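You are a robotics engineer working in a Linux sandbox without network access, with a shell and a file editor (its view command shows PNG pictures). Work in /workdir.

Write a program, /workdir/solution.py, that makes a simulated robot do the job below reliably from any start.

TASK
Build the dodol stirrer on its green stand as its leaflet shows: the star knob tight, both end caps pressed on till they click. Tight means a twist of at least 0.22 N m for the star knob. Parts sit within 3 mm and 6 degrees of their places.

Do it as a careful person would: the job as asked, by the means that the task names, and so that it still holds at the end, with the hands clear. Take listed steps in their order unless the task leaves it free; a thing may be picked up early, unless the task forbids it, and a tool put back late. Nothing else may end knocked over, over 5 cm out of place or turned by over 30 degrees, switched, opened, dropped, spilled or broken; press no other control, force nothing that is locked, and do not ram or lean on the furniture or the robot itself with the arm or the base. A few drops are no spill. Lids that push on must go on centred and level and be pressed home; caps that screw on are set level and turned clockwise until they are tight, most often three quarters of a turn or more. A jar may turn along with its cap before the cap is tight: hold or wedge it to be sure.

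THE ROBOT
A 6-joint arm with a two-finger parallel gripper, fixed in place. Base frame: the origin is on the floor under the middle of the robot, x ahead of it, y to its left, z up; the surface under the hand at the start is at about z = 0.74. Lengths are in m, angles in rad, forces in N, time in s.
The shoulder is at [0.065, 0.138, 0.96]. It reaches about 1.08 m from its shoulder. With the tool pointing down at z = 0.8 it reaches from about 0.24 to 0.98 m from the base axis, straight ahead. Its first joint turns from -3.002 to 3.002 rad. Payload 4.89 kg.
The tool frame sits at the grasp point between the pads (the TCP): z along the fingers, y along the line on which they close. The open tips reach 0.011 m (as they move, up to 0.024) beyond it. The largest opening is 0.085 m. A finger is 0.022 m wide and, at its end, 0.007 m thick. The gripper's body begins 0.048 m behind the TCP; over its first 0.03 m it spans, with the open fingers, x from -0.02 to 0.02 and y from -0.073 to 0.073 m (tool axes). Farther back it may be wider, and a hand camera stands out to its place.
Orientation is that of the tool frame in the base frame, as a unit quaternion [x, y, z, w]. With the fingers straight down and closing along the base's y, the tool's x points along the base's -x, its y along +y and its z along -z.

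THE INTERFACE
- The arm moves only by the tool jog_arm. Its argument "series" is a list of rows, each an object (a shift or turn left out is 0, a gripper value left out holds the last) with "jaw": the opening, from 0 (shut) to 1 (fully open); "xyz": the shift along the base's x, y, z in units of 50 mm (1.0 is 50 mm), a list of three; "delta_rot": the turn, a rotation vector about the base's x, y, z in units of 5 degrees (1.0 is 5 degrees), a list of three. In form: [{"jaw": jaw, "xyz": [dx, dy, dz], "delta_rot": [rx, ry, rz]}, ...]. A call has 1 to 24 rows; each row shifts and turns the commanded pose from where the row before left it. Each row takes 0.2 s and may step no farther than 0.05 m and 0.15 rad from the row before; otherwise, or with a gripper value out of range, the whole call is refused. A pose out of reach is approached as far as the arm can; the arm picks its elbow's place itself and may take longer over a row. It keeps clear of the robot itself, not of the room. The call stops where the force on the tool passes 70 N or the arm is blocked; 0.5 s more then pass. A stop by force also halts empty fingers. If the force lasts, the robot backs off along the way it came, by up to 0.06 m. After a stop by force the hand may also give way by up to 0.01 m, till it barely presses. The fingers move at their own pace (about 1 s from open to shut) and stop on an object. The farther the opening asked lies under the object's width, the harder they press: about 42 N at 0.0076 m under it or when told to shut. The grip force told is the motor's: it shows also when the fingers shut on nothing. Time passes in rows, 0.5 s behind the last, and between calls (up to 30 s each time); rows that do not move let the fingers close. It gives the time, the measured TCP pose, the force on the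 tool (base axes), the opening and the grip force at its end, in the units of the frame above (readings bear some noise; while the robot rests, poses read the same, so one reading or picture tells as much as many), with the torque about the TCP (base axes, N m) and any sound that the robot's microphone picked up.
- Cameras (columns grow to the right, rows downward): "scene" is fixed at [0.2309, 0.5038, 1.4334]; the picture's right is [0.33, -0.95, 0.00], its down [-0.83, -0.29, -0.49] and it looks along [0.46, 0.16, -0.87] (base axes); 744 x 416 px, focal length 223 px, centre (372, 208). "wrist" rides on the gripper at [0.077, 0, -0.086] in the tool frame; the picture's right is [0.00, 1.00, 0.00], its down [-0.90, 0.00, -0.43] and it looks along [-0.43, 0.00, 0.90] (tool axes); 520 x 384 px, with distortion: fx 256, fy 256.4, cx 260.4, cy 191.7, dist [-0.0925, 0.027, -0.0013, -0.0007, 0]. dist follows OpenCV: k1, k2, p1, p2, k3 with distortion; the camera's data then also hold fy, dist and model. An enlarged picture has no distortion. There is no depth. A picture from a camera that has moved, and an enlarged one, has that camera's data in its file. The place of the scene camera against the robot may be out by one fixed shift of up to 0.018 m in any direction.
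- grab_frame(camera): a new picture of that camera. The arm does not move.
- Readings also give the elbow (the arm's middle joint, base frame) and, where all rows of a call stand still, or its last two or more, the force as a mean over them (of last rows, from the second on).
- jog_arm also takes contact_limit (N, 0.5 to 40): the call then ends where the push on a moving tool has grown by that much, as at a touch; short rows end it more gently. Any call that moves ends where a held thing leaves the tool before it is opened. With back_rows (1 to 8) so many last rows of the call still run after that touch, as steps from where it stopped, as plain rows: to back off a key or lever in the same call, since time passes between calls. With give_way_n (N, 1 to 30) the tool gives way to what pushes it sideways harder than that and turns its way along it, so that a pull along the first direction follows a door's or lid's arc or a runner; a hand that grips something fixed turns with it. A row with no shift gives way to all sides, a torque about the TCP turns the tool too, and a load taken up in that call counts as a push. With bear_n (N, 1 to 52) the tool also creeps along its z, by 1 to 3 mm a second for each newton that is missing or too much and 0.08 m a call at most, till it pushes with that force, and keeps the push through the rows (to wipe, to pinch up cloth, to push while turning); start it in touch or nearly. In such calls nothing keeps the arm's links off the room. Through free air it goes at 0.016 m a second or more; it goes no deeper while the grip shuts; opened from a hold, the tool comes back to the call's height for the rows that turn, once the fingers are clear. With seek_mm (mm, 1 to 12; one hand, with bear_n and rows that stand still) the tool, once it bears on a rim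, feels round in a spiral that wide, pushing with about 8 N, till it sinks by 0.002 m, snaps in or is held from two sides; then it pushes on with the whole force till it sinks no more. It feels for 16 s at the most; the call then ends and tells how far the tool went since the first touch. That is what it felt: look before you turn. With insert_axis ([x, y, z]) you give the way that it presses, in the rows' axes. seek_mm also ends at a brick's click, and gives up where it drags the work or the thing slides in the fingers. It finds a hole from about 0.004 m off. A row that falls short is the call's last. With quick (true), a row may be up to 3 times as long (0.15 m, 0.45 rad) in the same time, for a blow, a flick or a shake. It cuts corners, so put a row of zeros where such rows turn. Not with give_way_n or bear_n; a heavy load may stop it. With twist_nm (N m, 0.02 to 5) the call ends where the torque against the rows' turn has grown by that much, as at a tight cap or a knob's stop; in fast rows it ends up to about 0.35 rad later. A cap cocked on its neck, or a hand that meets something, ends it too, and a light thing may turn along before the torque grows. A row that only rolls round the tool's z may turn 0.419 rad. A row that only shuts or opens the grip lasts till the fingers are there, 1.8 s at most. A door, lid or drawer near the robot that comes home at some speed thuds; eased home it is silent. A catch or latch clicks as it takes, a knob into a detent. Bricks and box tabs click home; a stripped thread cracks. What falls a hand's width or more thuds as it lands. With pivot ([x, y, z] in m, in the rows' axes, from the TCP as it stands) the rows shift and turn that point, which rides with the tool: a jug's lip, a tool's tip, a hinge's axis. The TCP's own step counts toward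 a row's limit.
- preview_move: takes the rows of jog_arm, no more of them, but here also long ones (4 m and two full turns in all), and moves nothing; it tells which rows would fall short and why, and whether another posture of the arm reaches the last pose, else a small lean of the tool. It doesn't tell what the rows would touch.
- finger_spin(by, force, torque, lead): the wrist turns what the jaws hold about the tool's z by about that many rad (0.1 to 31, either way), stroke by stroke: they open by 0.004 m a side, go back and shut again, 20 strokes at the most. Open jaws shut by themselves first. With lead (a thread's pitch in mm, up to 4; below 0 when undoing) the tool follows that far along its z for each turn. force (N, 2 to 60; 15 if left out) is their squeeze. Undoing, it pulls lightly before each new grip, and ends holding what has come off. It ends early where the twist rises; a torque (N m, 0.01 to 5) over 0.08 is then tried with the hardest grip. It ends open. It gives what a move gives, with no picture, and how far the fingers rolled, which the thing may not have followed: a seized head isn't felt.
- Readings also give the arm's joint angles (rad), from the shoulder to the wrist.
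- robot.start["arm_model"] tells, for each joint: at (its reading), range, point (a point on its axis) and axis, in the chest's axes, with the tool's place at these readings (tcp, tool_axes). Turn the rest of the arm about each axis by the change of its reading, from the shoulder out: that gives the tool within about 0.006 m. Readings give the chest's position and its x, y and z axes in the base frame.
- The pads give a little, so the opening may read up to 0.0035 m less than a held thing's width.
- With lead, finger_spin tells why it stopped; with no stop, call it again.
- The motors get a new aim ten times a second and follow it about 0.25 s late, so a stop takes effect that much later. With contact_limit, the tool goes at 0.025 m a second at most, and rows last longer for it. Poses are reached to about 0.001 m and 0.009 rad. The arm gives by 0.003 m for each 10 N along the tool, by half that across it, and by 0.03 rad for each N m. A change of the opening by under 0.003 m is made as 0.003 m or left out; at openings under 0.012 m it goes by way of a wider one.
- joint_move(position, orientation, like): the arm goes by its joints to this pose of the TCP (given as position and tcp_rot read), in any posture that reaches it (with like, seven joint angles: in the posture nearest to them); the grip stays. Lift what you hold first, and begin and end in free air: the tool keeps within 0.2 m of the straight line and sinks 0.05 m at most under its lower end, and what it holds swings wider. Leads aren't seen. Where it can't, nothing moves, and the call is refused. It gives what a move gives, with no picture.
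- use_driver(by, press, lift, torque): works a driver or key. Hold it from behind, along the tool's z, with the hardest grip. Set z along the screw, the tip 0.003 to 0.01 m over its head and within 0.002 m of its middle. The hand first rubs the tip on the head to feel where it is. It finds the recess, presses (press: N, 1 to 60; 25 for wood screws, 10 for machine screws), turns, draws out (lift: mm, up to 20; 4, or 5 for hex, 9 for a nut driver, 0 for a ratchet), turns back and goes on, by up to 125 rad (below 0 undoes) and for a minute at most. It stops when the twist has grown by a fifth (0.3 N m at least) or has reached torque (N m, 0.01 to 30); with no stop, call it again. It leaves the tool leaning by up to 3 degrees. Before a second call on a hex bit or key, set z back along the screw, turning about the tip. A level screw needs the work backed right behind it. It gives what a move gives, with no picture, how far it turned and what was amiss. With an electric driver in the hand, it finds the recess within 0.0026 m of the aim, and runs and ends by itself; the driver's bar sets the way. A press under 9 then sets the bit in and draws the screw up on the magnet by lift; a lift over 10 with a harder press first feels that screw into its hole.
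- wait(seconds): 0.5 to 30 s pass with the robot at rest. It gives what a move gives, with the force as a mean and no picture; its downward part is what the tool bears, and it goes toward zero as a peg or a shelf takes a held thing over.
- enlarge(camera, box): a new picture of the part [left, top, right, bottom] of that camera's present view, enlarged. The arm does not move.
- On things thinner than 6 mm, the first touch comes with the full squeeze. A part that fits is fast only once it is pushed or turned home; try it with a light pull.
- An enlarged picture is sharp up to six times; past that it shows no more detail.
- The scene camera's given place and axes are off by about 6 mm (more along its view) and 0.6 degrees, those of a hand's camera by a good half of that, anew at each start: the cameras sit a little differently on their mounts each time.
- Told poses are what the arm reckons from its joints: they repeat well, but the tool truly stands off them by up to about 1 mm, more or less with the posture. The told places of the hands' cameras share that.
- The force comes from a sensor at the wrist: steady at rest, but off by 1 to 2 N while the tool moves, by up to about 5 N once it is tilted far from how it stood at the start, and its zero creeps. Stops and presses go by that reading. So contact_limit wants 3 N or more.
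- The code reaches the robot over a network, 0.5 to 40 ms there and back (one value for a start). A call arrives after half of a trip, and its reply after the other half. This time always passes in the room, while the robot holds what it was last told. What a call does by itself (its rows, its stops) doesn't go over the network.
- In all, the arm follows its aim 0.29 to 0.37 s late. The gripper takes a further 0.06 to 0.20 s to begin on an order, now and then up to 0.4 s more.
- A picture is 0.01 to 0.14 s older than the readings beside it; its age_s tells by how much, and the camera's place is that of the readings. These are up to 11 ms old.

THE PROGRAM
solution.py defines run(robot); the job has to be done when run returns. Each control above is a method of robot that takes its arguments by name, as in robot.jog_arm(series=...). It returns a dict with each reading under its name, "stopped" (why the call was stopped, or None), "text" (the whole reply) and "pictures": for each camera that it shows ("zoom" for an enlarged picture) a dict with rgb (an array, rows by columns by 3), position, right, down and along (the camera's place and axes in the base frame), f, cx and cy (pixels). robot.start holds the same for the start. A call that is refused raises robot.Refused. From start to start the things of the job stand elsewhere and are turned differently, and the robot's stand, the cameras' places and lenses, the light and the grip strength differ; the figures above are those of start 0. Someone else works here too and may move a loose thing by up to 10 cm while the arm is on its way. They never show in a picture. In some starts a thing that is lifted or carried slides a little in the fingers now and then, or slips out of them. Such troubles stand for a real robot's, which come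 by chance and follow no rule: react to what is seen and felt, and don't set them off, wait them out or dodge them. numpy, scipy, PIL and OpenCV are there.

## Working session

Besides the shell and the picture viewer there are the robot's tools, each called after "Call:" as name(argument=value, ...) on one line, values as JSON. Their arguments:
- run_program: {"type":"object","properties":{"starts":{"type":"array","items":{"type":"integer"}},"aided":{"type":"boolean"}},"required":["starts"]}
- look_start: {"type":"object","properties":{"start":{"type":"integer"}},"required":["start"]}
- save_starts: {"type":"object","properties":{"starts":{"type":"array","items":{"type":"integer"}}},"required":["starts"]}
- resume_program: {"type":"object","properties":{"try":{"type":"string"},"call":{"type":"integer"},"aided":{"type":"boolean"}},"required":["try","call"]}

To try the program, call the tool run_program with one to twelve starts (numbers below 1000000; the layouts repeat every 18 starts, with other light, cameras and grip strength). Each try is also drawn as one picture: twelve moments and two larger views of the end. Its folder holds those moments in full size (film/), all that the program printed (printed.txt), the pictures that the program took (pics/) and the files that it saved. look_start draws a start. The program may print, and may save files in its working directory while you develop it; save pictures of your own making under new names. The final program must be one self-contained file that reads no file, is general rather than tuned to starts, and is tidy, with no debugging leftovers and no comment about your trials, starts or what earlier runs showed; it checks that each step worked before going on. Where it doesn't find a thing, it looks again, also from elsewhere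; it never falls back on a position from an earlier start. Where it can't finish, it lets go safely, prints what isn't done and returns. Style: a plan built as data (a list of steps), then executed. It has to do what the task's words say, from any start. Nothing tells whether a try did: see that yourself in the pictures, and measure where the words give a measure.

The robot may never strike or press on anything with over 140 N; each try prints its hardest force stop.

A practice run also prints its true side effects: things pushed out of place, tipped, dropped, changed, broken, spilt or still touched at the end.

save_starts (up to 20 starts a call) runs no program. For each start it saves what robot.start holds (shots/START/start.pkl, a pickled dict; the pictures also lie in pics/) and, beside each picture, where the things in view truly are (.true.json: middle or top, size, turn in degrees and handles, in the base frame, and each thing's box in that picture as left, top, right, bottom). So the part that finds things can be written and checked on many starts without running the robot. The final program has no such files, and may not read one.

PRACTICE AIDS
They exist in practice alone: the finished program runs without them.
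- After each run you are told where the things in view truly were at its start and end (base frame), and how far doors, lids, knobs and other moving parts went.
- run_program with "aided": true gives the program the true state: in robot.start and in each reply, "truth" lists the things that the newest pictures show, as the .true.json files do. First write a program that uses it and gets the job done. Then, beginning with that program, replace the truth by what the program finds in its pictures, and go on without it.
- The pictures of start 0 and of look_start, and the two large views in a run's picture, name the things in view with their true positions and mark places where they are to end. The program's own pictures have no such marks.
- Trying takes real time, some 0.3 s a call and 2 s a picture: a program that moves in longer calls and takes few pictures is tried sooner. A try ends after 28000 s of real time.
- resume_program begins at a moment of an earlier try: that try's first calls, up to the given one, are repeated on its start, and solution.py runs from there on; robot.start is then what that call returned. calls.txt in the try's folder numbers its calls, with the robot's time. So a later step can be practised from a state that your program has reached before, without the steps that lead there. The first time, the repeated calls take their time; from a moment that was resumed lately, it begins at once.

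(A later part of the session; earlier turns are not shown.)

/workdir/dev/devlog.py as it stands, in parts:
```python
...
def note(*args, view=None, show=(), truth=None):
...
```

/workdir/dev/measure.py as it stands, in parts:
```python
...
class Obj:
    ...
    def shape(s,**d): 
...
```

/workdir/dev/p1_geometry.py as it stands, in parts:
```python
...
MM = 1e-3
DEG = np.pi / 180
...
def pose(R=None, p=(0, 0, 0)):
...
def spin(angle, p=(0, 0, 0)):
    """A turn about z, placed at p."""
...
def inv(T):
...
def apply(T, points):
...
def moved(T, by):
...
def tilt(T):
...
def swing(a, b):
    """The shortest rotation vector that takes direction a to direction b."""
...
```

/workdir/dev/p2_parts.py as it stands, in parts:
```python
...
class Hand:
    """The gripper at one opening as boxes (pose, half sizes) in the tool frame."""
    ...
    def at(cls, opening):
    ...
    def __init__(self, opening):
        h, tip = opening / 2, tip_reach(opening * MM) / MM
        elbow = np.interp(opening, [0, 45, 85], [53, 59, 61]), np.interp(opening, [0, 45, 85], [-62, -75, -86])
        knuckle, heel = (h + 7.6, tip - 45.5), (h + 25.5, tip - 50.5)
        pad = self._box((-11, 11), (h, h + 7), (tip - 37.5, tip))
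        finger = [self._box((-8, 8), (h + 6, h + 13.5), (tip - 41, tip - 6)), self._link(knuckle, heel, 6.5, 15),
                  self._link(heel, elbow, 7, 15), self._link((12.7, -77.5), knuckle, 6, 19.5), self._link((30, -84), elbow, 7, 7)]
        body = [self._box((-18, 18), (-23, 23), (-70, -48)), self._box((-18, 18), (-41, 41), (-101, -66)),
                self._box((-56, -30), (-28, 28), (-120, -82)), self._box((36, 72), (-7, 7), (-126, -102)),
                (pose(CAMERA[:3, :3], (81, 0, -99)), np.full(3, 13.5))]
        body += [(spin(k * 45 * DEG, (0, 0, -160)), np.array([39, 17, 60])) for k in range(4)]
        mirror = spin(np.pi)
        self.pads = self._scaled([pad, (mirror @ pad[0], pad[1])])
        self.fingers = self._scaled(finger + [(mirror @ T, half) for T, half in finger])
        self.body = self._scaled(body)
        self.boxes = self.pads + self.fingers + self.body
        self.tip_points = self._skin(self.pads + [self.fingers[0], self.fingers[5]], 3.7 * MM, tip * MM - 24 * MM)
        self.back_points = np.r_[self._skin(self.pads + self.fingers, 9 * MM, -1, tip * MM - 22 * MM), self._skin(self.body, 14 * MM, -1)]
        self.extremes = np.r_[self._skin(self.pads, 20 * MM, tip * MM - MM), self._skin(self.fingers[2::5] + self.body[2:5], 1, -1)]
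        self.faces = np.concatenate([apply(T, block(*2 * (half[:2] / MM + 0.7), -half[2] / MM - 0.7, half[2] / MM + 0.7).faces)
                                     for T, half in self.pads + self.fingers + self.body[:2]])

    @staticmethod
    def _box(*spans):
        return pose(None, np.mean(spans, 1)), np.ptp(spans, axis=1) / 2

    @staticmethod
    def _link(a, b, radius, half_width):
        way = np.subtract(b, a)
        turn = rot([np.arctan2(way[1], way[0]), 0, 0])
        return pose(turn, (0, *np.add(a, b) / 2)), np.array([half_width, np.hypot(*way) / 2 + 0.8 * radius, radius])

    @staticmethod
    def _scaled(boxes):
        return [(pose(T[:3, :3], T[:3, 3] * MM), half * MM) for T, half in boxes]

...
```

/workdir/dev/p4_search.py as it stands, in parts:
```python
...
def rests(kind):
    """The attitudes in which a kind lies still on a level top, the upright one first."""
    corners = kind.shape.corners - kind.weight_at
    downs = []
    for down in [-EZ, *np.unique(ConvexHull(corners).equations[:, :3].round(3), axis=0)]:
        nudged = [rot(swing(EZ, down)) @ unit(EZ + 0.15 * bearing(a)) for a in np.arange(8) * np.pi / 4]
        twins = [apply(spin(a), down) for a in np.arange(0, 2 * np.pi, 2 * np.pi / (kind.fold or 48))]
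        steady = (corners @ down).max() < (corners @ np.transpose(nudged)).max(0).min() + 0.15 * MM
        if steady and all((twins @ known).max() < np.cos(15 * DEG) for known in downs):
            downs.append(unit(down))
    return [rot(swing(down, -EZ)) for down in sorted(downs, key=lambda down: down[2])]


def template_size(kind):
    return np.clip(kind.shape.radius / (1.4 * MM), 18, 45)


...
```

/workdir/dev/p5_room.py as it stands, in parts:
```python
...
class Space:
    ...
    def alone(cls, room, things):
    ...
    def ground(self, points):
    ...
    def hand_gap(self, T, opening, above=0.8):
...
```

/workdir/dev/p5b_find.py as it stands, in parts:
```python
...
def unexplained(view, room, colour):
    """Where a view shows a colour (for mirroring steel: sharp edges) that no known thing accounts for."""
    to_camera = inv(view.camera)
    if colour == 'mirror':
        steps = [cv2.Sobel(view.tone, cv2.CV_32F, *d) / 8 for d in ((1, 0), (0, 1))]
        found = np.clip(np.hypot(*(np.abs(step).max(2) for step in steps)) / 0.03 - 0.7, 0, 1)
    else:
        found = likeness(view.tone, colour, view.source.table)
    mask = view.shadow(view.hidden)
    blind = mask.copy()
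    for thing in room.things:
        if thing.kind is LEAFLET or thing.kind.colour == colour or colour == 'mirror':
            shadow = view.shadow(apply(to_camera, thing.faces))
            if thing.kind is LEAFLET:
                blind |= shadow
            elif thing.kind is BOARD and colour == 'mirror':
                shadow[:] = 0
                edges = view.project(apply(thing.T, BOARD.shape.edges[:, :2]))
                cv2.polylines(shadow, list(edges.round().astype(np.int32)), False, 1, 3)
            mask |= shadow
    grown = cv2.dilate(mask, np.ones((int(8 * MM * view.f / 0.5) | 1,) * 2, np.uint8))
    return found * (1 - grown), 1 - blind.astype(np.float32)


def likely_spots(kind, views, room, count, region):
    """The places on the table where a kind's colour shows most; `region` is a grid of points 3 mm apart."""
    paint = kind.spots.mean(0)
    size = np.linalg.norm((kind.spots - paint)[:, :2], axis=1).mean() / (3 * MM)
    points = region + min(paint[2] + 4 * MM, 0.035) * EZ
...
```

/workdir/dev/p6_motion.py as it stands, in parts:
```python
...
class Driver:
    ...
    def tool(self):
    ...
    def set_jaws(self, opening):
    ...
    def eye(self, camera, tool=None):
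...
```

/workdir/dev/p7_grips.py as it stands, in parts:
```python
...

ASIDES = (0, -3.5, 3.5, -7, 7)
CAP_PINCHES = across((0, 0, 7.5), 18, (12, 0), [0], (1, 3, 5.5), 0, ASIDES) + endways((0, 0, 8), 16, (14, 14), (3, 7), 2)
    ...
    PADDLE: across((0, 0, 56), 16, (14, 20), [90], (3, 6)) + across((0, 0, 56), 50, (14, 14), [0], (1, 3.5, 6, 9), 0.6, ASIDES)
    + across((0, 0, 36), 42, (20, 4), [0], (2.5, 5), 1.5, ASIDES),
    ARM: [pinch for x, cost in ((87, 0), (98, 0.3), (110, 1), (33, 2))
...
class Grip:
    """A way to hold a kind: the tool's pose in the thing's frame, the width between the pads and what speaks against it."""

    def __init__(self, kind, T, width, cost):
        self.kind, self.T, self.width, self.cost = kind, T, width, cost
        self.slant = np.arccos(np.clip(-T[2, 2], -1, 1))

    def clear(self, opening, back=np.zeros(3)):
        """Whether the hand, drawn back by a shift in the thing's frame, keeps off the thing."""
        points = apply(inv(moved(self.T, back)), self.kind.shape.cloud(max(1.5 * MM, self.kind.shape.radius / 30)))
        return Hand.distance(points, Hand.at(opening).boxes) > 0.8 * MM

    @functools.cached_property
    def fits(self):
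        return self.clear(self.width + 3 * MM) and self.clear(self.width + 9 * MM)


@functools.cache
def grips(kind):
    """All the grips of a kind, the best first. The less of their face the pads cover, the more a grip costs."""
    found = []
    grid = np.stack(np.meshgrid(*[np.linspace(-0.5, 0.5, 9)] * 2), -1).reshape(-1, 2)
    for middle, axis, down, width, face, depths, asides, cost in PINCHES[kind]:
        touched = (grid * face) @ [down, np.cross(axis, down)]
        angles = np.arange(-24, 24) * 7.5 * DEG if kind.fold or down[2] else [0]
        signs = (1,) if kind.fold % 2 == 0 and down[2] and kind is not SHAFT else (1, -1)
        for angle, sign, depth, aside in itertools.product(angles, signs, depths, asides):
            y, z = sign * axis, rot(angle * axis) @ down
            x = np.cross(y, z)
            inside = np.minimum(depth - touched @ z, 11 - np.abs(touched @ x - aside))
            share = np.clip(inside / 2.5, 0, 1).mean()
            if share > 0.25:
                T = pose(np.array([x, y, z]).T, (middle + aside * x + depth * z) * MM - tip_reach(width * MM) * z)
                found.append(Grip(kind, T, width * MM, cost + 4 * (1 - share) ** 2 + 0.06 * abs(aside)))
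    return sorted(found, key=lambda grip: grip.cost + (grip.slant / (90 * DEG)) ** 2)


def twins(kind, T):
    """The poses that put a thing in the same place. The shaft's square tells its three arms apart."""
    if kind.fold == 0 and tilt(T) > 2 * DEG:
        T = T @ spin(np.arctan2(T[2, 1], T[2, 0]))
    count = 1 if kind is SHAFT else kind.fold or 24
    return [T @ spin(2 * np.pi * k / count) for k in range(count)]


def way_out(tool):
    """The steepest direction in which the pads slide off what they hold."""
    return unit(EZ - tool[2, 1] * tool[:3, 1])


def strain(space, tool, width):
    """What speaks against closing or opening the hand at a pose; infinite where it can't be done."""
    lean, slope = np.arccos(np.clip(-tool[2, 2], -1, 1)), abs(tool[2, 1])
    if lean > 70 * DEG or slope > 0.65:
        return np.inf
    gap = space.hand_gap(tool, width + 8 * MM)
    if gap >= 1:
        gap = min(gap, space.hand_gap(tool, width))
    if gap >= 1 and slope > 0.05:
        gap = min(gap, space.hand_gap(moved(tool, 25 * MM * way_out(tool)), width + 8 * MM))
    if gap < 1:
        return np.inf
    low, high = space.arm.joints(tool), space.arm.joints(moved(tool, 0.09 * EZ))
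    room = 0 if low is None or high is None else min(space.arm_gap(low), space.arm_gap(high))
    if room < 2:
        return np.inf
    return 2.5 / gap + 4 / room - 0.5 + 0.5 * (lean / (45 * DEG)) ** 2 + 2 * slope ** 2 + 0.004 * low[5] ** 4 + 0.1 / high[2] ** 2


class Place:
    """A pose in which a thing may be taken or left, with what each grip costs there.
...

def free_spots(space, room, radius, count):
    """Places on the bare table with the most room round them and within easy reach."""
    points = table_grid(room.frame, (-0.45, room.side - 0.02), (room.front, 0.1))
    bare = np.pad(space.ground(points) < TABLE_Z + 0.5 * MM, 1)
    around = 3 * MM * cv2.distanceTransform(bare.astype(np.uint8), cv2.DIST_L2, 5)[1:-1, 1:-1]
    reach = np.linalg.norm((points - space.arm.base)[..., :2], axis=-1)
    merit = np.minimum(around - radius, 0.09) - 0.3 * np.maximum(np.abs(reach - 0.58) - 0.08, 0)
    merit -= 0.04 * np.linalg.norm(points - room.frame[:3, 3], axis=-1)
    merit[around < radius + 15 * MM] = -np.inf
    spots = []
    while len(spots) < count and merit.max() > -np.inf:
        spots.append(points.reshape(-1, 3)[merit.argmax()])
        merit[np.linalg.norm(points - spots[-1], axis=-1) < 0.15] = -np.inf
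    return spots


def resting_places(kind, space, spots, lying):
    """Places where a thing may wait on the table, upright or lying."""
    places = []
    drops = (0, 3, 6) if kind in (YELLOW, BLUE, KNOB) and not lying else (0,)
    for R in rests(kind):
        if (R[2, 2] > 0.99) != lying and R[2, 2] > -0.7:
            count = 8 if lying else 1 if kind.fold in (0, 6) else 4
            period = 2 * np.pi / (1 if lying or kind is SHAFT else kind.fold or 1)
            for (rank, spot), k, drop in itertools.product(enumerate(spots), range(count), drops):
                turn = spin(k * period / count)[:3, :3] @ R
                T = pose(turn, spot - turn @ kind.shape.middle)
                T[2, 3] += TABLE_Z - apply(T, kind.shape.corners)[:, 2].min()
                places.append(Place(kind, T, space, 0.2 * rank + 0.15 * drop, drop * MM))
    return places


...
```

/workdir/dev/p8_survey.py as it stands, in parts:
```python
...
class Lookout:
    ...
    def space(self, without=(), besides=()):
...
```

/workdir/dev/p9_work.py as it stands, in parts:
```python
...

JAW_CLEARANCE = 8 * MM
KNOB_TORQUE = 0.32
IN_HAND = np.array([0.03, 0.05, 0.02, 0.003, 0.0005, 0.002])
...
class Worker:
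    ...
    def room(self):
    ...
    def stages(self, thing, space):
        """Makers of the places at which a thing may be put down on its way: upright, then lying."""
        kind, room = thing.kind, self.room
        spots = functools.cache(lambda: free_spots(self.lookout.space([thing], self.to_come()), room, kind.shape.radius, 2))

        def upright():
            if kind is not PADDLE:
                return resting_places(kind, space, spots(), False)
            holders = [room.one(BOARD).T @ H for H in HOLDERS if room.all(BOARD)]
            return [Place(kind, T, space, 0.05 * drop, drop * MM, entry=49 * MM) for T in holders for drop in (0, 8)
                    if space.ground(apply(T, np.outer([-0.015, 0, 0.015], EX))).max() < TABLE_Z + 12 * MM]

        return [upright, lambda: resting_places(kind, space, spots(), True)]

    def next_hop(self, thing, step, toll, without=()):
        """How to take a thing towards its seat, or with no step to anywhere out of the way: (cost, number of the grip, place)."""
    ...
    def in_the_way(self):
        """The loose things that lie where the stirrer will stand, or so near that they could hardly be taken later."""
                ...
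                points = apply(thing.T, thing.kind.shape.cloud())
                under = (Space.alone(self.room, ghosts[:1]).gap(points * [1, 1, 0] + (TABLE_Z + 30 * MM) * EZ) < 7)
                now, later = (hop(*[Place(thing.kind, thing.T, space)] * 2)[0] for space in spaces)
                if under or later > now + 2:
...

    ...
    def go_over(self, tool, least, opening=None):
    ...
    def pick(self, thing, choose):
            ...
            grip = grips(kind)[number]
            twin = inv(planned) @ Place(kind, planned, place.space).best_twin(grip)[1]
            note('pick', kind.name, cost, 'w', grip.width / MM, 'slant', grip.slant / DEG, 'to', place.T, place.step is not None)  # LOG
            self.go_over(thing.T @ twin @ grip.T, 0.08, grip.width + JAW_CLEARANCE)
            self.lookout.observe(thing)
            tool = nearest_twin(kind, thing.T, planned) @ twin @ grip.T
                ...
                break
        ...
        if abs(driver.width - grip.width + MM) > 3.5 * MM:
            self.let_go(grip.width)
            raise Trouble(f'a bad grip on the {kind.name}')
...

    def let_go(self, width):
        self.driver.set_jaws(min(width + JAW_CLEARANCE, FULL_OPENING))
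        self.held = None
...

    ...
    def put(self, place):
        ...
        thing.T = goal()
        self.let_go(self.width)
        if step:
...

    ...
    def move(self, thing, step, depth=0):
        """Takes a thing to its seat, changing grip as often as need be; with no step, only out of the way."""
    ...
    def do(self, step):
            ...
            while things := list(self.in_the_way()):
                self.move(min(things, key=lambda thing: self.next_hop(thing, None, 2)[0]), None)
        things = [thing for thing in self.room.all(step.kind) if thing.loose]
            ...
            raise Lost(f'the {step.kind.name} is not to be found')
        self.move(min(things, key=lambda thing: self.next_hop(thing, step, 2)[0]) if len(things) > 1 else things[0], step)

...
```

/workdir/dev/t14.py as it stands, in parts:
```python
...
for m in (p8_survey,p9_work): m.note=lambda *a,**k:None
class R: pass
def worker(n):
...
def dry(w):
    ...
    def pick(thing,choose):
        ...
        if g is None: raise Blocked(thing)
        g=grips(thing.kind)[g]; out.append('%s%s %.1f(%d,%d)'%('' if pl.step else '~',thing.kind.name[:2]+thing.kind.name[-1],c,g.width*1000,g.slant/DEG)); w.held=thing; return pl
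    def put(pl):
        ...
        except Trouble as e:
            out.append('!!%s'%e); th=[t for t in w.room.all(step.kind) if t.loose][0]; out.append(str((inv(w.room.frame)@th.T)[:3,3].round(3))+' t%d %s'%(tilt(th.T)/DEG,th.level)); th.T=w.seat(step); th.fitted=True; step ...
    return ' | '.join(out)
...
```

```bash
cd /workdir/dev; pkill -f t14.py; sed -i 's/(TABLE_Z + 30 \* MM) \* EZ/(TABLE_Z + 12 * MM) * EZ/' p9_work.py; sed -i "s/g.slant\/DEG)); w.held=thing/g.slant\/DEG)); V and print(out[-1],round(time.time()-T0),flush=True); w.held=thing/; s/^class R: pass/class R: pass\nV=len(sys.argv)==2; T0=time.time()/" t14.py; (timeout 200 python t14.py 18 > ../tmp/a.txt 2>&1 &); timeout 300 python -m cProfile -s tottime t14.py 26 | head -48 | cut -c1-150; cat ../tmp/a.txt | head -30
```

```text
~pae 4.0(50,67) 34
~blp 5.4(18,97) 44
pan 0.3(10,0) 50
pat 0.6(12,0) 54
pae 0.6(16,0) 90
~pae 12.0(42,89) 148
~pae 7.8(50,59) 149
pae 0.7(16,0) 149
~pae 13.3(50,135) 166
~pae 7.7(50,59) 168
pae 0.6(16,0) 168
gem 0.6(44,0) 168
stb 0.2(35,0) 169
brh 0.6(31,0) 169
lar 0.8(26,0) 170
smr 0.6(24,0) 171
crk 3.3(20,7) 173
yep 0.8(18,0) 174
blp 4.6(18,22) 179
8 ~pae 4.0(50,67) | ~blp 5.4(18,97) | pan 0.3(10,0) | pat 0.6(12,0) | pae 0.6(16,0) | ~pae 12.0(42,89) | ~pae 7.8(50,59) | pae 0.7(16,0) | ~pae 13.3(5
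         55981212 function calls (55215692 primitive calls) in 179.236 seconds

   Ordered by: internal time

   ncalls  tottime  percall  cumtime  percall filename:lineno(function)
  3245319   55.424    0.000   55.424    0.000 {method 'reduce' of 'numpy.ufunc' objects}
  1381280   33.309    0.000   33.473    0.000 p1_geometry.py:53(apply)
  1025200   20.823    0.000   54.889    0.000 p2_parts.py:195(<genexpr>)
  1113585    9.239    0.000   61.995    0.000 _linalg.py:2623(norm)
  1025200    8.906    0.000  127.433    0.000 p2_parts.py:196(<genexpr>)
      380    4.704    0.012    4.704    0.012 {dilate}
  1026680    3.597    0.000    7.083    0.000 p1_geometry.py:49(inv)
   190555    2.901    0.000   15.927    0.000 p5_room.py:115(gap)
   272501    2.713    0.000    4.584    0.000 function_base.py:26(linspace)
   173127    2.360    0.000    7.522    0.000 numeric.py:1556(cross)
    50612    1.925    0.000    7.571    0.000 p2_parts.py:213(joints)
  1146231    1.851    0.000    2.547    0.000 _twodim_base_impl.py:176(eye)
  1040819    1.817    0.000    2.851    0.000 numeric.py:1420(normalize_axis_tuple)
    44807    1.460    0.000    9.802    0.000 p2_parts.py:251(balls)
  1145892    1.440    0.000    3.986    0.000 p1_geometry.py:31(pose)
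   519493    1.242    0.000    4.675    0.000 numeric.py:1482(moveaxis)
   192826    1.235    0.000    7.402    0.000 p5_room.py:107(cells)
   488493    1.221    0.000    1.221    0.000 _methods.py:98(_clip)
   578478    1.199    0.000    3.472    0.000 p5_room.py:109(<genexpr>)
      779    0.931    0.001    4.502    0.006 p7_grips.py:122(likely)
      212    0.752    0.004    0.752    0.004 {method 'argsort' of 'numpy.ndarray' objects}
  1081477    0.718    0.000    0.718    0.000 {method 'astype' of 'numpy.ndarray' objects}
   352987    0.709    0.000    0.709    0.000 {built-in method numpy.array}
~stb 0.6(35,7) 36
~pae 4.6(50,59) 84
```

```bash
cd /workdir/dev; pkill -f t14.py; python - <<'E'
def sub(f,a,b):
    s=open(f).read(); assert a in s,(f,a); open(f,'w').write(s.replace(a,b))
sub('p2_parts.py','''    @staticmethod
    def distance(points, boxes):
        """The least distance of the points, given in the tool frame, from the boxes."""
        gaps = (np.abs(apply(inv(T), points)) - half for T, half in boxes)
        return min(np.linalg.norm(np.maximum(gap, 0), axis=1).min() for gap in gaps)
''','''    def touches(self, points, margin):
        """Whether one of the points, given in the tool frame, lies within a margin of the hand."""
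        near = points[points[:, 2] < self.tip + margin].T.astype(np.float32)
        inside = np.abs(self._into[:, :3] @ near + self._into[:, 3:]) < self._halves + np.float32(margin)
        return (inside[0::3] & inside[1::3] & inside[2::3]).any()
''')
sub('p2_parts.py','''        self.tip_points =''','''        self.tip = tip * MM
        self._into = np.concatenate([inv(T)[:3] for T, _ in self.boxes], dtype=np.float32)
        self._halves = np.concatenate([half for _, half in self.boxes], dtype=np.float32)[:, None]
        self.tip_points =''')
sub('p7_grips.py',"return Hand.distance(points, Hand.at(opening).boxes) > 0.8 * MM","return not Hand.at(opening).touches(points, 0.7 * MM)")
s=open('p7_grips.py').read()
a=s.index('    @functools.cached_property\n    def likely'); b=s.index('def free_spots(')
s=s[:a]+'''    @functools.cached_property
    def bounds(self):
        """The least that each grip can cost with each twin, judged by the hand's lean and its outermost points alone."""
        poses, widths, slants, _ = grip_table(self.kind)
        rise = np.einsum('tj,gjk->gtk', self.twins[:, 2, :3], poses[:, :3, :3])
        bounds = awkwardness(rise) + self.slant_cost * (slants[:, None] / (45 * DEG)) ** 2
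        for width in np.unique(widths):
            g, t = np.nonzero(np.isfinite(bounds) & (widths == width)[:, None])
            tools = self.twins[t] @ poses[g]
            points = Hand.at(width).extremes @ tools[:, :3, :3].transpose(0, 2, 1) + tools[:, None, :3, 3]
            sunk = (points[..., 2] < self.space.ground(points) + 0.5 * MM).any(1)
            bounds[g[sunk], t[sunk]] = np.inf
        return bounds

    def hold(self, number):
        """The cost of a grip here, and the twin of the thing's pose that it goes with."""
        if number not in self.known:
            self.known[number] = self.best_twin(grips(self.kind)[number], self.twins[np.isfinite(self.bounds[number])])
        return self.known[number]

    def best_twin(self, grip, poses):
        for cost, k in sorted((strain(self.space, T @ grip.T, grip.width), k) for k, T in enumerate(poses)):
            back = poses[k][:3, :3].T @ way_out(poses[k] @ grip.T)
            if cost < np.inf and all(grip.clear(grip.width + JAW_CLEARANCE, way * MM * back) for way in (10, 30)):
                return cost + self.slant_cost * (grip.slant / (45 * DEG)) ** 2, poses[k]
        return np.inf, None


def hop(start, end, limit=np.inf):
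    """The cheapest grip that serves at two places: (cost, number of the grip)."""
    best = limit, None
    if limit > end.cost:
        own, last = grip_table(start.kind)[3] + end.cost, end.bounds.min(1)
        least = own + start.bounds.min(1) + last
        for number in np.argsort(least):
            if least[number] + 0.3 >= best[0]:
                break
            if grips(start.kind)[number].fits and own[number] + start.hold(number)[0] + last[number] < best[0]:
                best = min(best, (own[number] + start.hold(number)[0] + end.hold(number)[0], number), key=lambda option: option[0])
    return (np.inf, None) if best[1] is None else best


def ease(thing, space):
    """The cost of the best grip on a thing where it lies."""
    place = Place(thing.kind, thing.T, space)
    return hop(place, place)[0]


'''+s[b:]
s=s.replace('''def strain(space, tool, width):
    """What speaks against closing or opening the hand at a pose; infinite where it can't be done."""
    lean, slope = np.arccos(np.clip(-tool[2, 2], -1, 1)), abs(tool[2, 1])
    if lean > 70 * DEG or slope > 0.65:
        return np.inf
''','''def awkwardness(rise):
    """What speaks against a hand whose axes rise by so much: leaning fingers, and one finger lower than the other."""
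    lean, slope = np.arccos(np.clip(-rise[..., 2], -1, 1)), np.abs(rise[..., 1])
    return np.where((lean < 70 * DEG) & (slope < 0.65), 0.5 * (lean / (45 * DEG)) ** 2 + 2 * slope ** 2, np.inf)


def strain(space, tool, width):
    """What speaks against closing or opening the hand at a pose; infinite where it can't be done."""
    cost, slope = awkwardness(tool[2, :3]), abs(tool[2, 1])
    if cost == np.inf:
        return np.inf
''').replace("return 2.5 / gap + 4 / room - 0.5 + 0.5 * (lean / (45 * DEG)) ** 2 + 2 * slope ** 2 +","return cost + 2.5 / gap + 4 / room - 0.5 +").replace("width + 8 * MM","width + JAW_CLEARANCE")
s=s.replace('''    return sorted(found, key=lambda grip: grip.cost + (grip.slant / (90 * DEG)) ** 2)
''','''    return found


@functools.cache
def grip_table(kind):
    return [np.array([getattr(grip, name) for grip in grips(kind)]) for name in ('T', 'width', 'slant', 'cost')]
''').replace("All the grips of a kind, the best first.","All the grips of a kind.").replace("ASIDES = (","JAW_CLEARANCE = 8 * MM\nASIDES = (")
open('p7_grips.py','w').write(s)
sub('p9_work.py','JAW_CLEARANCE = 8 * MM\n','')
sub('p9_work.py',"Place(kind, planned, place.space).best_twin(grip)[1]","Place(kind, planned, place.space).hold(number)[1]")
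sub('p9_work.py',"(hop(*[Place(thing.kind, thing.T, space)] * 2)[0] for space in spaces)","(ease(thing, space) for space in spaces)")
sub('p9_work.py',"key=lambda thing: self.next_hop(thing, None, 2)[0]), None)","key=lambda thing: ease(thing, self.lookout.space([thing]))), None)")
sub('p9_work.py',"min(things, key=lambda thing: self.next_hop(thing, step, 2)[0]) if len(things) > 1 else things[0], step)","min(things, key=lambda thing: ease(thing, self.lookout.space([thing])) + 3 * tilt(thing.T)), step)")
E
(timeout 400 python t14.py 18 > ../tmp/a.txt 2>&1 &); timeout 300 python -m cProfile -s cumtime t14.py 26 | grep -v '^~\|^[a-z]' | head -40 | cut -c1-150; cat ../tmp/a.txt | head -30
```

```text
8 ~blp 5.4(18,97) | ~pae 4.0(50,67) | pan 0.3(10,0) | pat 0.6(12,0) | pae 0.6(16,0) | ~pae 12.0(42,89) | ~pae 7.8(50,59) | pae 0.7(16,0) | ~pae 13.3(5
         11162224 function calls (11049538 primitive calls) in 23.578 seconds

   Ordered by: cumulative time

   ncalls  tottime  percall  cumtime  percall filename:lineno(function)
    392/1    0.004    0.000   23.579   23.579 {built-in method builtins.exec}
        1    0.000    0.000   23.579   23.579 t14.py:1(<module>)
        1    0.000    0.000   20.801   20.801 t14.py:13(dry)
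       13    0.014    0.001   20.801    1.600 p9_work.py:328(do)
     1763    0.057    0.000   18.653    0.011 p7_grips.py:162(hop)
    14835    0.041    0.000   12.655    0.001 p7_grips.py:148(hold)
     4976    0.057    0.000   12.613    0.003 p7_grips.py:154(best_twin)
180351/94218    0.083    0.000   11.968    0.000 {built-in method builtins.sorted}
    12737    0.046    0.000   11.920    0.001 p7_grips.py:155(<genexpr>)
     7761    0.075    0.000   11.874    0.002 p7_grips.py:102(strain)
     1104    0.012    0.000   10.072    0.009 functools.py:1009(__get__)
       51    0.000    0.000   10.062    0.197 p7_grips.py:176(ease)
       15    0.001    0.000    8.983    0.599 p9_work.py:305(move)
       19    0.001    0.000    8.981    0.473 t14.py:15(pick)
       19    0.000    0.000    8.973    0.472 p9_work.py:309(<lambda>)
       19    0.002    0.000    8.973    0.472 p9_work.py:90(next_hop)
       19    0.004    0.000    8.853    0.466 p7_grips.py:214(way_to)
    35801    0.538    0.000    8.619    0.000 p5_room.py:115(gap)
      291    0.005    0.000    8.608    0.030 p7_grips.py:219(cheapest)
    14087    0.042    0.000    7.387    0.001 p5_room.py:126(hand_gap)
       86    0.007    0.000    6.436    0.075 p5_room.py:103(widened)
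      430    6.415    0.015    6.415    0.015 {dilate}
        6    0.003    0.001    6.108    1.018 p9_work.py:100(in_the_way)
109790/98334    0.024    0.000    5.723    0.000 {built-in method builtins.min}
       16    0.009    0.001    5.288    0.331 p9_work.py:335(<lambda>)
       48    0.000    0.000    4.488    0.093 p9_work.py:108(<genexpr>)
    58411    0.819    0.000    2.715    0.000 numeric.py:1556(cross)
     5887    0.030    0.000    2.694    0.000 p7_grips.py:48(clear)
     8866    0.124    0.000    2.693    0.000 p5_room.py:131(arm_gap)
      657    0.001    0.000    2.173    0.003 p7_grips.py:53(fits)
        1    0.000    0.000    2.100    2.100 t14.py:8(worker)
       11    0.011    0.001    2.042    0.186 p7_grips.py:78(grip_table)
     8867    0.296    0.000    2.038    0.000 p2_parts.py:254(balls)
       11    0.495    0.045    2.004    0.182 p7_grips.py:58(grips)
~stb 0.6(35,7) 5
~pae 4.6(50,59) 7
```

```bash
cd /workdir/dev; cat > t13.py <<'E'
from t14 import *
w=worker(int(sys.argv[1]))
for th in w.room.things:
    if th.loose:
        L=inv(w.room.frame)@th.T; t=time.time(); e=ease(th,w.lookout.space([th])); print(th.kind.name,(L[:3,3]*1000).round(1),round(tilt(L)/DEG),th.level,'low %.1f'%(1000*(apply(th.T,th.kind.shape.corners)[:,2].min()-TABLE_Z)),round(e,1),round(time.time()-t,1))
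print([t.kind.name for t in w.in_the_way()])
E
python t13.py 18
```

```text
pan [-282.8 -120.8   -0. ] 0 True low -0.0 0.2 0.4
gear arm [  78.2 -223.9    0. ] 0 True low 0.0 0.5 0.3
large gear [ 247.8 -228.2    6.4] 6 False low 1.4 0.6 0.7
small gear [139.8  66.2  10. ] 0 True low 10.0 0.4 0.2
brass bush [219.6 -41.6   8.8] 65 True low -0.0 0.5 0.2
yellow end cap [523.4  38.6   0. ] 0 True low 0.0 1.0 0.2
blue end cap [207.7 -99.    0. ] 0 True low 0.0 2.2 0.3
star knob [104.  -32.4  10. ] 0 True low 10.0 0.7 0.2
paddle [-37.1 -42.9  11.6] 84 False low 8.9 2.7 0.6
paddle [ 507.8 -114.9    7.9] 83 False low 1.3 1.6 0.1
paddle [-42.5  43.   13.1] 85 False low 9.1 inf 0.1
crank [323.2  -0.8   8. ] 0 True low 8.0 0.5 0.3
paddle shaft [289.9 205.5   0. ] 0 True low 0.0 0.9 1.0
['star knob', 'paddle', 'paddle']
```

```bash
cd /workdir/dev; cat >> t13.py <<'E'
for k in (PADDLE,BUSH,YELLOW,KNOB,SHAFT,CRANK,SMALL,LARGE,ARM): print(k.name,[(round(tilt(R)/DEG,1),round(np.arctan2(R[2,1],R[2,0])/DEG)) for R in rests(k)])
E
python t13.py 18 | tail -9
```

```text
paddle [(np.float64(83.6), 22), (np.float64(83.6), -22), (np.float64(90.0), 0), (np.float64(90.0), 90), (np.float64(180.0), 180)]
brass bush [(np.float64(0.0), 0), (np.float64(64.7), 8), (np.float64(90.0), 7), (np.float64(180.0), 180)]
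yellow end cap [(np.float64(0.0), 0), (np.float64(89.5), 8), (np.float64(116.4), 23), (np.float64(180.0), 180)]
star knob [(np.float64(0.0), 0), (np.float64(55.9), 7), (np.float64(58.4), -18), (np.float64(90.0), 30), (np.float64(110.6), 30), (np.float64(180.0), 180)]
paddle shaft [(np.float64(0.0), 0), (np.float64(34.7), 34), (np.float64(34.7), -34), (np.float64(50.6), 0), (np.float64(90.0), 120), (np.float64(113.8), 0), (np.float64(126.4), 79), (np.float64(127.0), 56)]
crank [(np.float64(0.0), 0), (np.float64(67.5), 96), (np.float64(67.5), -96), (np.float64(90.0), 0), (np.float64(90.0), 90), (np.float64(90.0), -90), (np.float64(90.0), 175), (np.float64(140.6), 56), (np.float64(140.6), -56), (np.float64(148.9), 34), (np.float64(148.9), -34), (np.float64(150.5), 0)]
small gear [(np.float64(0.0), 0), (np.float64(102.0), 45), (np.float64(103.5), 16), (np.float64(103.5), -16), (np.float64(104.3), 0), (np.float64(180.0), 180)]
large gear [(np.float64(0.0), 0), (np.float64(90.0), 6), (np.float64(90.0), -19), (np.float64(90.0), 32), (np.float64(180.0), 180)]
gear arm [(np.float64(0.0), 0), (np.float64(90.0), 90), (np.float64(103.8), -90), (np.float64(136.4), 0), (np.float64(144.6), 146), (np.float64(144.6), -146), (np.float64(146.5), 180)]
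```

```bash
cd /workdir/dev; pkill -f t14.py; python - <<'E'
s=open('p4_search.py').read()
a=s.index('    corners = kind.shape.corners - kind.weight_at'); b=s.index('def template_size')
s=s[:a]+'''    planes = ConvexHull(kind.shape.corners - kind.weight_at).equations
    planes = planes[np.argsort(-planes[:, 3])]
    plumb = -planes[:, 3:] * planes[:, :3]
    steady = (plumb @ planes[:, :3].T + planes[:, 3]).max(1) < 0.005 * MM
    downs = []
    for down in planes[steady, :3]:
        alike = np.array([apply(spin(a), down) for a in np.arange(0, 2 * np.pi, 2 * np.pi / (kind.fold or 48))])
        if all((alike @ known).max() < np.cos(12 * DEG) for known in downs):
            downs.append(down)
    return [rot(swing(down, -EZ)) for down in sorted(downs, key=lambda down: down[2])]


'''+s[b:]
open('p4_search.py','w').write(s)
E
sed -i 's/round(tilt(R)\/DEG,1)/float(round(tilt(R)\/DEG,1))/' t13.py; python t13.py 18
```

```text
pan [-282.8 -120.8   -0. ] 0 True low -0.0 0.2 0.3
gear arm [  78.2 -223.9    0. ] 0 True low 0.0 0.5 0.2
large gear [ 247.8 -228.2    6.4] 6 False low 1.4 0.6 0.6
small gear [139.8  66.2  10. ] 0 True low 10.0 0.4 0.2
brass bush [219.6 -41.6   8.8] 65 True low -0.0 0.5 0.2
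yellow end cap [523.4  38.6   0. ] 0 True low 0.0 1.0 0.2
blue end cap [207.7 -99.    0. ] 0 True low 0.0 2.2 0.3
star knob [104.  -32.4  10. ] 0 True low 10.0 0.7 0.2
paddle [-36.9 -42.9  12.4] 84 True low 10.0 2.1 0.3
paddle [ 507.8 -114.9    7.9] 83 False low 1.3 1.6 0.1
paddle [-42.4  43.1  12.4] 84 True low 10.0 inf 0.1
crank [323.2  -0.8   8. ] 0 True low 8.0 0.5 0.2
paddle shaft [289.9 205.5   0. ] 0 True low 0.0 0.9 0.9
['star knob', 'paddle', 'paddle']
paddle [(0.0, 0), (83.6, -90), (84.9, 0), (180.0, 180)]
brass bush [(0.0, 0), (64.6, -67), (90.0, 67), (180.0, 180)]
yellow end cap [(0.0, 0), (89.6, 22), (180.0, 180)]
star knob [(0.0, 0), (61.3, -30), (90.0, 90), (180.0, 180)]
paddle shaft [(0.0, 0), (33.2, -60), (50.6, -120), (113.8, 120), (126.8, 60), (180.0, 180)]
crank [(0.0, 0), (88.8, 95), (88.8, -95), (89.0, 180), (90.0, 0), (150.5, 0)]
small gear [(0.0, 0), (102.0, 45), (103.5, -165), (103.5, 165), (104.3, 90), (180.0, 180)]
large gear [(0.0, 0), (90.0, -122), (90.0, 122), (90.0, -45), (90.0, -84), (90.0, 84), (90.0, -71), (90.0, -109), (180.0, 180)]
gear arm [(0.0, 0), (90.0, -90), (90.0, 90), (90.0, 0), (90.0, 180), (103.8, 90), (103.8, -90), (136.4, 0), (146.5, 180)]
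```

```bash
cd /workdir/dev; python - <<'E'
def sub(f,a,b):
    s=open(f).read(); assert a in s,(f,a); open(f,'w').write(s.replace(a,b))
s=open('p7_grips.py').read()
a=s.index('def strain('); b=s.index('    low, high = space.arm.joints')
s=s[:a]+'''def jaw_room(space, tool, width):
    """How wide to open round a thing at a tool pose, narrowly where room is short: (cost, opening)."""
    best = np.inf, width + JAW_CLEARANCE
    shut = space.hand_gap(tool, width)
    poses = [tool] if abs(tool[2, 1]) < 0.05 else [tool, moved(tool, 25 * MM * way_out(tool))]
    for clearance, cost in ((JAW_CLEARANCE, 0), (JAW_CLEARANCE / 2, 1.5)):
        if shut >= 1 and cost + 2.5 / shut < best[0]:
            gap = min(shut, *(space.hand_gap(T, width + clearance) for T in poses))
            best = min(best, (cost + 2.5 / gap if gap >= 1 else np.inf, width + clearance))
    return best


def strain(space, tool, width):
    """What speaks against closing or opening the hand at a pose; infinite where it can't be done."""
    cost = awkwardness(tool[2, :3])
    if cost < np.inf:
        cost = cost + jaw_room(space, tool, width)[0]
    if cost == np.inf:
        return np.inf
'''+s[b:]
s=s.replace("cost + 2.5 / gap + 4 / room","cost + 4 / room")
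s=s.replace('''    for R in rests(kind):
        if (R[2, 2] > 0.99) != lying and R[2, 2] > -0.7:
            count = 8 if lying else 1 if kind.fold in (0, 6) else 4
            period = 2 * np.pi / (1 if lying or kind is SHAFT else kind.fold or 1)
            for (rank, spot), k, drop in itertools.product(enumerate(spots), range(count), drops):
                turn = spin(k * period / count)[:3, :3] @ R
                T = pose(turn, spot - turn @ kind.shape.middle)
                T[2, 3] += TABLE_Z - apply(T, kind.shape.corners)[:, 2].min()
                places.append(Place(kind, T, space, 0.2 * rank + 0.15 * drop, drop * MM))
''','''    on_side = [R for R in rests(kind) if abs(R[2, 2]) < 0.7]
    R = max(on_side, key=lambda R: ((kind.shape.corners - kind.weight_at) @ R[2]).min()) if lying else np.eye(3)
    count = 8 if lying else 1 if kind.fold in (0, 6) else 4
    period = 2 * np.pi / (1 if lying or kind is SHAFT else kind.fold or 1)
    for (rank, spot), k, drop in itertools.product(enumerate(spots), range(count), drops):
        turn = spin(k * period / count)[:3, :3] @ R
        T = pose(turn, spot - turn @ kind.shape.middle)
        T[2, 3] += TABLE_Z - apply(T, kind.shape.corners)[:, 2].min()
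        places.append(Place(kind, T, space, 0.2 * rank + 0.15 * drop, drop * MM))
''')
s=s.replace("[0], (2.5, 5), 1.5, ASIDES)","[0], (1, 2.5, 4, 6), 1.5, ASIDES)")
open('p7_grips.py','w').write(s)
sub('p9_work.py',"return [upright, lambda: resting_places(kind, space, spots(), True)]","return [upright] if kind in (PAN, LARGE, ARM) else [upright, lambda: resting_places(kind, space, spots(), True)]")
sub('p9_work.py',"""            self.go_over(thing.T @ twin @ grip.T, 0.08, grip.width + JAW_CLEARANCE)
""","""            tool = planned @ twin @ grip.T
            self.go_over(tool, 0.08, jaw_room(place.space, tool, grip.width)[1])
""")
sub('p9_work.py',"            self.let_go(grip.width)","            self.let_go(grip.width, place.space)")
sub('p9_work.py',"        self.let_go(self.width)","        self.let_go(self.width, place.space)")
sub('p9_work.py',"""    def let_go(self, width):
        self.driver.set_jaws(min(width + JAW_CLEARANCE, FULL_OPENING))""","""    def let_go(self, width, space):
        self.driver.set_jaws(jaw_room(space, moved(self.driver.tool, 2 * MM * EZ), width)[1])""")
sub('p9_work.py',"                self.move(min(things, key=lambda thing: ease","                self.move(min(things, key=lambda thing: ease")
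sub('t14.py',"out.append('!!%s'%e); th=[t for t in w.room.all(step.kind) if t.loose][0];","out.append('!!%s'%e); th=[t for t in w.room.all(step.kind) if t.loose][-1];")
E
(timeout 560 python t14.py 18 19 20 21 22 23 24 > ../tmp/a.txt 2>&1 &) ; timeout 560 python t14.py 25 26 28 30 32 34 35 > ../tmp/b.txt 2>&1; sleep 10; cat ../tmp/a.txt ../tmp/b.txt
```

```text
0 ~stb 0.6(35,7) | ~pae 4.0(50,59) | !!no way to take the paddle | [-0.283 -0.121 -0.   ] t0 True | pat 0.9(12,7) | pae 0.6(16,0) | ~pae 5.8(50,45) | pae 0.6(16,0) | !!no way to take the paddle | [-0.042  0.043  0.012] t83 True | gem 0.6(44,0) | stb 0.2(35,0) | ~brh 4.9(31,67) | brh 0.5(31,0) | lar 0.8(26,0) | smr 1.0(24,7) | crk 0.9(26,0) | yep 1.9(18,22) | blp 2.8(18,15) 32 s
1 ~pae 2.8(50,59) | pan 0.3(10,0) | pat 0.5(12,7) | pae 0.6(16,0) | ~pae 6.3(50,67) | pae 0.6(16,0) | !!no way to take the paddle | [0.248 0.171 0.008] t83 False | gem 0.6(44,0) | stb 0.2(35,0) | brh 0.5(31,0) | lar 0.8(26,0) | smr 0.6(24,0) | crk 3.3(20,0) | yep 1.4(18,15) | blp 1.9(18,22) 19 s
2 ~stb 0.2(35,0) | ~blp 0.3(18,0) | ~crk 0.6(26,0) | ~pae 6.5(42,89) | ~pae 9.5(42,97) | ~pae 6.5(50,67) | pan 0.2(10,0) | pat 0.6(12,7) | pae 0.6(16,0) | ~pae 5.2(50,59) | pae 0.6(16,0) | ~pae 5.2(50,59) | pae 0.6(16,0) | gem 0.6(44,0) | stb 0.2(35,0) | brh 0.5(31,0) | lar 1.3(26,7) | smr 0.6(24,0) | crk 0.9(26,0) | yep 0.7(18,0) | blp 0.7(18,0) 21 s
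3 ~stb 0.1(35,0) | ~pae 0.6(16,0) | ~yep 0.8(18,0) | pan 0.2(10,0) | pat 0.6(12,7) | pae 0.6(16,0) | ~pae 5.6(50,59) | pae 0.6(16,0) | ~pae 13.7(42,89) | ~pae 7.2(50,59) | pae 0.5(16,0) | gem 0.6(44,0) | stb 0.2(35,0) | brh 2.4(31,7) | lar 0.8(26,0) | smr 0.9(24,15) | crk 1.1(26,0) | yep 0.7(18,0) | blp 1.0(18,7) 12 s
4 ~pae 3.2(50,59) | ~pae 4.1(50,45) | pan 0.3(10,0) | pat 0.9(12,7) | pae 0.8(16,0) | pae 0.8(16,0) | pae 1.3(16,0) | gem 0.6(44,0) | stb 2.0(35,0) | brh 0.5(31,0) | lar 0.8(26,0) | smr 0.6(24,0) | crk 2.1(26,15) | yep 1.9(18,22) | blp 0.8(18,0) 11 s
5 ~stb 0.2(35,0) | ~pae 5.6(50,59) | pan 0.2(10,0) | pat 0.4(12,0) | pae 0.6(16,0) | ~pae 5.0(50,15) | pae 0.5(16,0) | ~pae 9.0(50,82) | ~pae 7.3(50,59) | pae 0.5(16,0) | gem 0.6(44,0) | stb 0.2(35,0) | brh 0.5(31,0) | lar 0.8(26,0) | smr 0.6(24,0) | crk 0.9(26,0) | yep 0.7(18,0) | blp 0.8(18,7) 10 s
6 ~stb 0.2(35,0) | ~pae 7.4(50,119) | pan 0.2(10,0) | pat 0.4(12,0) | ~pae 5.5(50,67) | pae 0.5(16,0) | ~pae 5.4(50,59) | pae 0.5(16,0) | ~pae 5.6(50,52) | pae 0.5(16,0) | gem 0.6(44,0) | stb 0.2(35,0) | brh 0.5(31,0) | lar 0.7(26,0) | smr 0.6(24,0) | crk 0.9(26,0) | yep 1.5(18,15) | blp 1.8(18,15) 10 s
7 ~gem 0.6(44,0) | ~pae 6.4(50,82) | ~yep 3.2(18,52) | pan 0.2(10,0) | pat 0.8(12,7) | ~pae 5.5(50,59) | pae 0.8(16,0) | ~pae 8.6(50,82) | ~pae 7.5(50,59) | pae 0.8(16,0) | ~pae 11.5(50,127) | ~pae 7.5(50,59) | pae 0.8(16,0) | gem 0.6(44,0) | ~stb 2.8(35,22) | stb 0.2(35,0) | brh 0.5(31,0) | lar 0.8(26,0) | smr 0.7(24,0) | crk 1.0(26,0) | yep 0.7(18,0) | blp 0.7(18,0) 22 s
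8 ~blp 5.5(18,105) | ~pae 3.9(50,67) | pan 0.3(10,0) | pat 0.6(12,0) | pae 0.6(16,0) | ~pae 11.7(42,105) | ~pae 7.4(50,59) | pae 0.7(16,0) | ~pae 13.1(50,135) | ~pae 7.3(50,59) | pae 0.6(16,0) | gem 0.6(44,0) | stb 0.2(35,0) | brh 0.6(31,0) | lar 0.8(26,0) | smr 0.6(24,0) | crk 3.3(20,7) | yep 0.8(18,0) | blp 4.6(18,22) 13 s
10 ~yep 0.3(18,0) | ~pae 3.9(50,67) | pan 0.2(10,0) | ~pat 5.7(12,67) | pat 0.4(12,0) | pae 0.6(16,0) | ~pae 5.6(50,67) | pae 0.6(16,0) | ~pae 11.4(42,105) | ~pae 7.2(50,59) | pae 0.5(16,0) | gem 0.6(44,0) | stb 0.4(35,0) | brh 0.5(31,0) | lar 0.8(26,0) | smr 0.6(24,0) | crk 1.0(26,0) | yep 0.7(18,0) | blp 0.7(18,0) 11 s
12 ~pae 6.4(42,89) | ~blp 1.5(18,15) | ~pae 4.0(50,59) | pan 0.3(10,0) | pat 0.5(12,7) | pae 0.6(16,0) | ~pae 5.2(50,59) | pae 0.6(16,0) | !!no way to take the paddle | [0.321 0.189 0.002] t83 True | gem 2.6(44,0) | stb 0.2(35,0) | brh 1.8(31,15) | lar 0.8(26,0) | smr 0.6(24,0) | crk 0.9(26,0) | ~yep 8.7(18,89) | yep 4.0(18,22) | blp 0.7(18,0) 21 s
14 ~stb 0.2(35,0) | ~blp 1.4(18,15) | ~pae 6.9(42,89) | !!no way to take the paddle | [-0.235 -0.151  0.   ] t0 True | pat 1.6(12,15) | ~pae 5.4(50,59) | pae 0.7(16,0) | ~pae 8.4(50,89) | ~pae 7.4(50,59) | pae 0.7(16,0) | !!no way to take the paddle | [ 0.008 -0.063  0.012] t83 True | gem 0.6(44,0) | stb 0.2(35,0) | brh 0.5(31,0) | lar 0.8(26,0) | smr 0.6(24,0) | crk 0.9(26,0) | yep 1.3(18,0) | blp 0.8(18,0) 35 s
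16 ~stb 0.2(35,0) | ~yep 1.3(18,7) | ~pae 6.9(42,89) | pan 0.4(10,7) | pat 0.7(12,7) | ~pae 5.3(50,59) | pae 0.7(16,0) | !!no way to take the paddle | [0.341 0.182 0.002] t83 True | !!no way to take the paddle | [0.132 0.108 0.009] t83 False | gem 0.7(44,0) | stb 0.2(35,0) | brh 0.6(31,0) | lar 0.9(26,0) | smr 1.3(24,22) | crk 2.7(26,0) | yep 0.9(18,0) | blp 1.9(18,22) 40 s
17 ~smr 0.5(14,0) | pan 0.3(10,0) | pat 2.5(12,29) | ~pae 5.3(50,59) | pae 0.7(16,0) | ~pae 10.2(50,119) | ~pae 7.4(50,59) | pae 0.8(16,0) | !!no way to take the paddle | [ 0.203 -0.063  0.012] t84 False | gem 0.7(44,0) | ~stb 8.6(35,45) | stb 0.2(35,0) | brh 0.6(31,0) | lar 0.9(26,0) | smr 0.6(24,0) | crk 1.3(26,0) | yep 0.8(18,0) | ~blp 5.7(18,59) | blp 0.8(18,0) 23 s
```

```bash
cd /workdir/dev
python build.py; python -m pyflakes ../solution.py 2>/dev/null | head; python -c "
import runpy; runpy.run_path('/workdir/solution.py')"; wc -l ../solution.py
```

```text
2212 ../solution.py
```

Call:
run_program(starts=[40,41])

```text
start 40: the program ran to its end; ended at 549 s after 360 calls; force stops 0; side effects: none; picture: runs/011_start40/film.png
truly, at the start (base frame, m): stirrer pan middle [0.24, 0.769, 0.776], turned -147.0 degrees; paddle shaft middle [0.859, 0.433, 0.821], turned 65.0 degrees; stirrer paddle middle [0.589, 0.637, 0.756], turned 53.0 degrees; stirrer paddle middle [0.462, 0.567, 0.765], turned -165.0 degrees; stirrer paddle middle [0.725, 0.548, 0.782], turned -45.0 degrees; gear arm middle [0.306, 0.439, 0.786], turned 143.0 degrees; brass bush middle [0.449, 0.417, 0.751], turned 163.0 degrees; large gear middle [0.41, 0.23, 0.751], turned -117.0 degrees; small gear middle [0.678, 0.308, 0.777], turned -2.0 degrees; crank middle [0.71, 0.189, 0.768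], turned -78.0 degrees; star knob middle [0.615, 0.519, 0.753], turned -139.0 degrees; yellow end cap middle [0.811, 0.27, 0.748], turned -59.0 degrees; blue end cap middle [0.552, 0.359, 0.756], turned 80.0 degrees
truly, at the end (base frame, m): stirrer pan middle [0.456, 0.647, 0.786], turned 139.0 degrees; paddle shaft middle [0.468, 0.639, 0.828], turned -35.0 degrees; stirrer paddle middle [0.447, 0.613, 0.761], turned 101.0 degrees; stirrer paddle middle [0.484, 0.668, 0.761], turned -120.0 degrees; stirrer paddle middle [0.461, 0.606, 0.772], turned 8.0 degrees; gear arm middle [0.512, 0.591, 0.891], turned -45.0 degrees; brass bush middle [0.449, 0.417, 0.751], turned 163.0 degrees; large gear middle [0.41, 0.23, 0.751], turned -117.0 degrees; small gear middle [0.678, 0.307, 0.777], turned -2.0 degrees; crank middle [0.71, 0.189, 0.768], turned -77.0 degrees; star knob middle [0.615, 0.519, 0.753], turned -139.0 degrees; yellow end cap middle [0.811, 0.27, 0.748], turned -59.0 degrees; blue end cap middle [0.551, 0.358, 0.756], turned 80.0 degrees
Stopped: no way to take the star knob. Not done: star knob, brass bush, large gear, small gear, crank, yellow end cap, blue end cap
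sim 548 s, real 863 s, troubles 6

start 41: the program ran to its end; ended at 241 s after 116 calls; force stops 0; side effects: none; picture: runs/011_start41/film.png
truly, at the start (base frame, m): stirrer pan middle [0.537, 0.392, 0.776], turned 9.0 degrees; paddle shaft middle [0.748, -0.36, 0.821], turned 98.0 degrees; stirrer paddle middle [0.727, -0.13, 0.771], turned 0.0 degrees; stirrer paddle middle [0.472, -0.038, 0.746], turned -88.0 degrees; stirrer paddle middle [0.765, -0.033, 0.756], turned 156.0 degrees; gear arm middle [0.416, 0.064, 0.786], turned -93.0 degrees; brass bush middle [0.421, -0.132, 0.751], turned 148.0 degrees; large gear middle [0.476, -0.345, 0.758], turned -98.0 degrees; small gear middle [0.87, -0.18, 0.769], turned 134.0 degrees; crank middle [0.554, -0.202, 0.772], turned 135.0 degrees; star knob middle [0.657, 0.032, 0.763], turned 10.0 degrees; yellow end cap middle [0.454, -0.23, 0.748], turned -133.0 degrees; stirrer leaflet middle [0.914, 0.1, 0.873], turned -90.0 degrees
truly, at the end (base frame, m): stirrer pan middle [0.537, 0.392, 0.776], turned 9.0 degrees; paddle shaft middle [0.748, -0.36, 0.821], turned 98.0 degrees; stirrer paddle middle [0.472, -0.038, 0.746], turned -88.0 degrees; stirrer paddle middle [0.765, -0.033, 0.756], turned 156.0 degrees; gear arm middle [0.416, 0.064, 0.786], turned -93.0 degrees; brass bush middle [0.421, -0.132, 0.751], turned 148.0 degrees; large gear middle [0.476, -0.345, 0.758], turned -98.0 degrees; small gear middle [0.87, -0.18, 0.769], turned 134.0 degrees; crank middle [0.554, -0.202, 0.772], turned 135.0 degrees; star knob middle [0.657, 0.031, 0.763], turned 10.0 degrees; yellow end cap middle [0.454, -0.23, 0.748], turned -133.0 degrees; stirrer leaflet middle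 [0.914, 0.1, 0.873], turned -90.0 degrees; stirrer parts board middle [0.66, -0.26, 0.769], turned -90.0 degrees
Stopped: a bad grip on the star knob. Not done: pan, paddle shaft, paddle, paddle, paddle, gear arm, star knob, brass bush, large gear, small gear, crank, yellow end cap, blue end cap
sim 240 s, real 346 s, troubles 5
```

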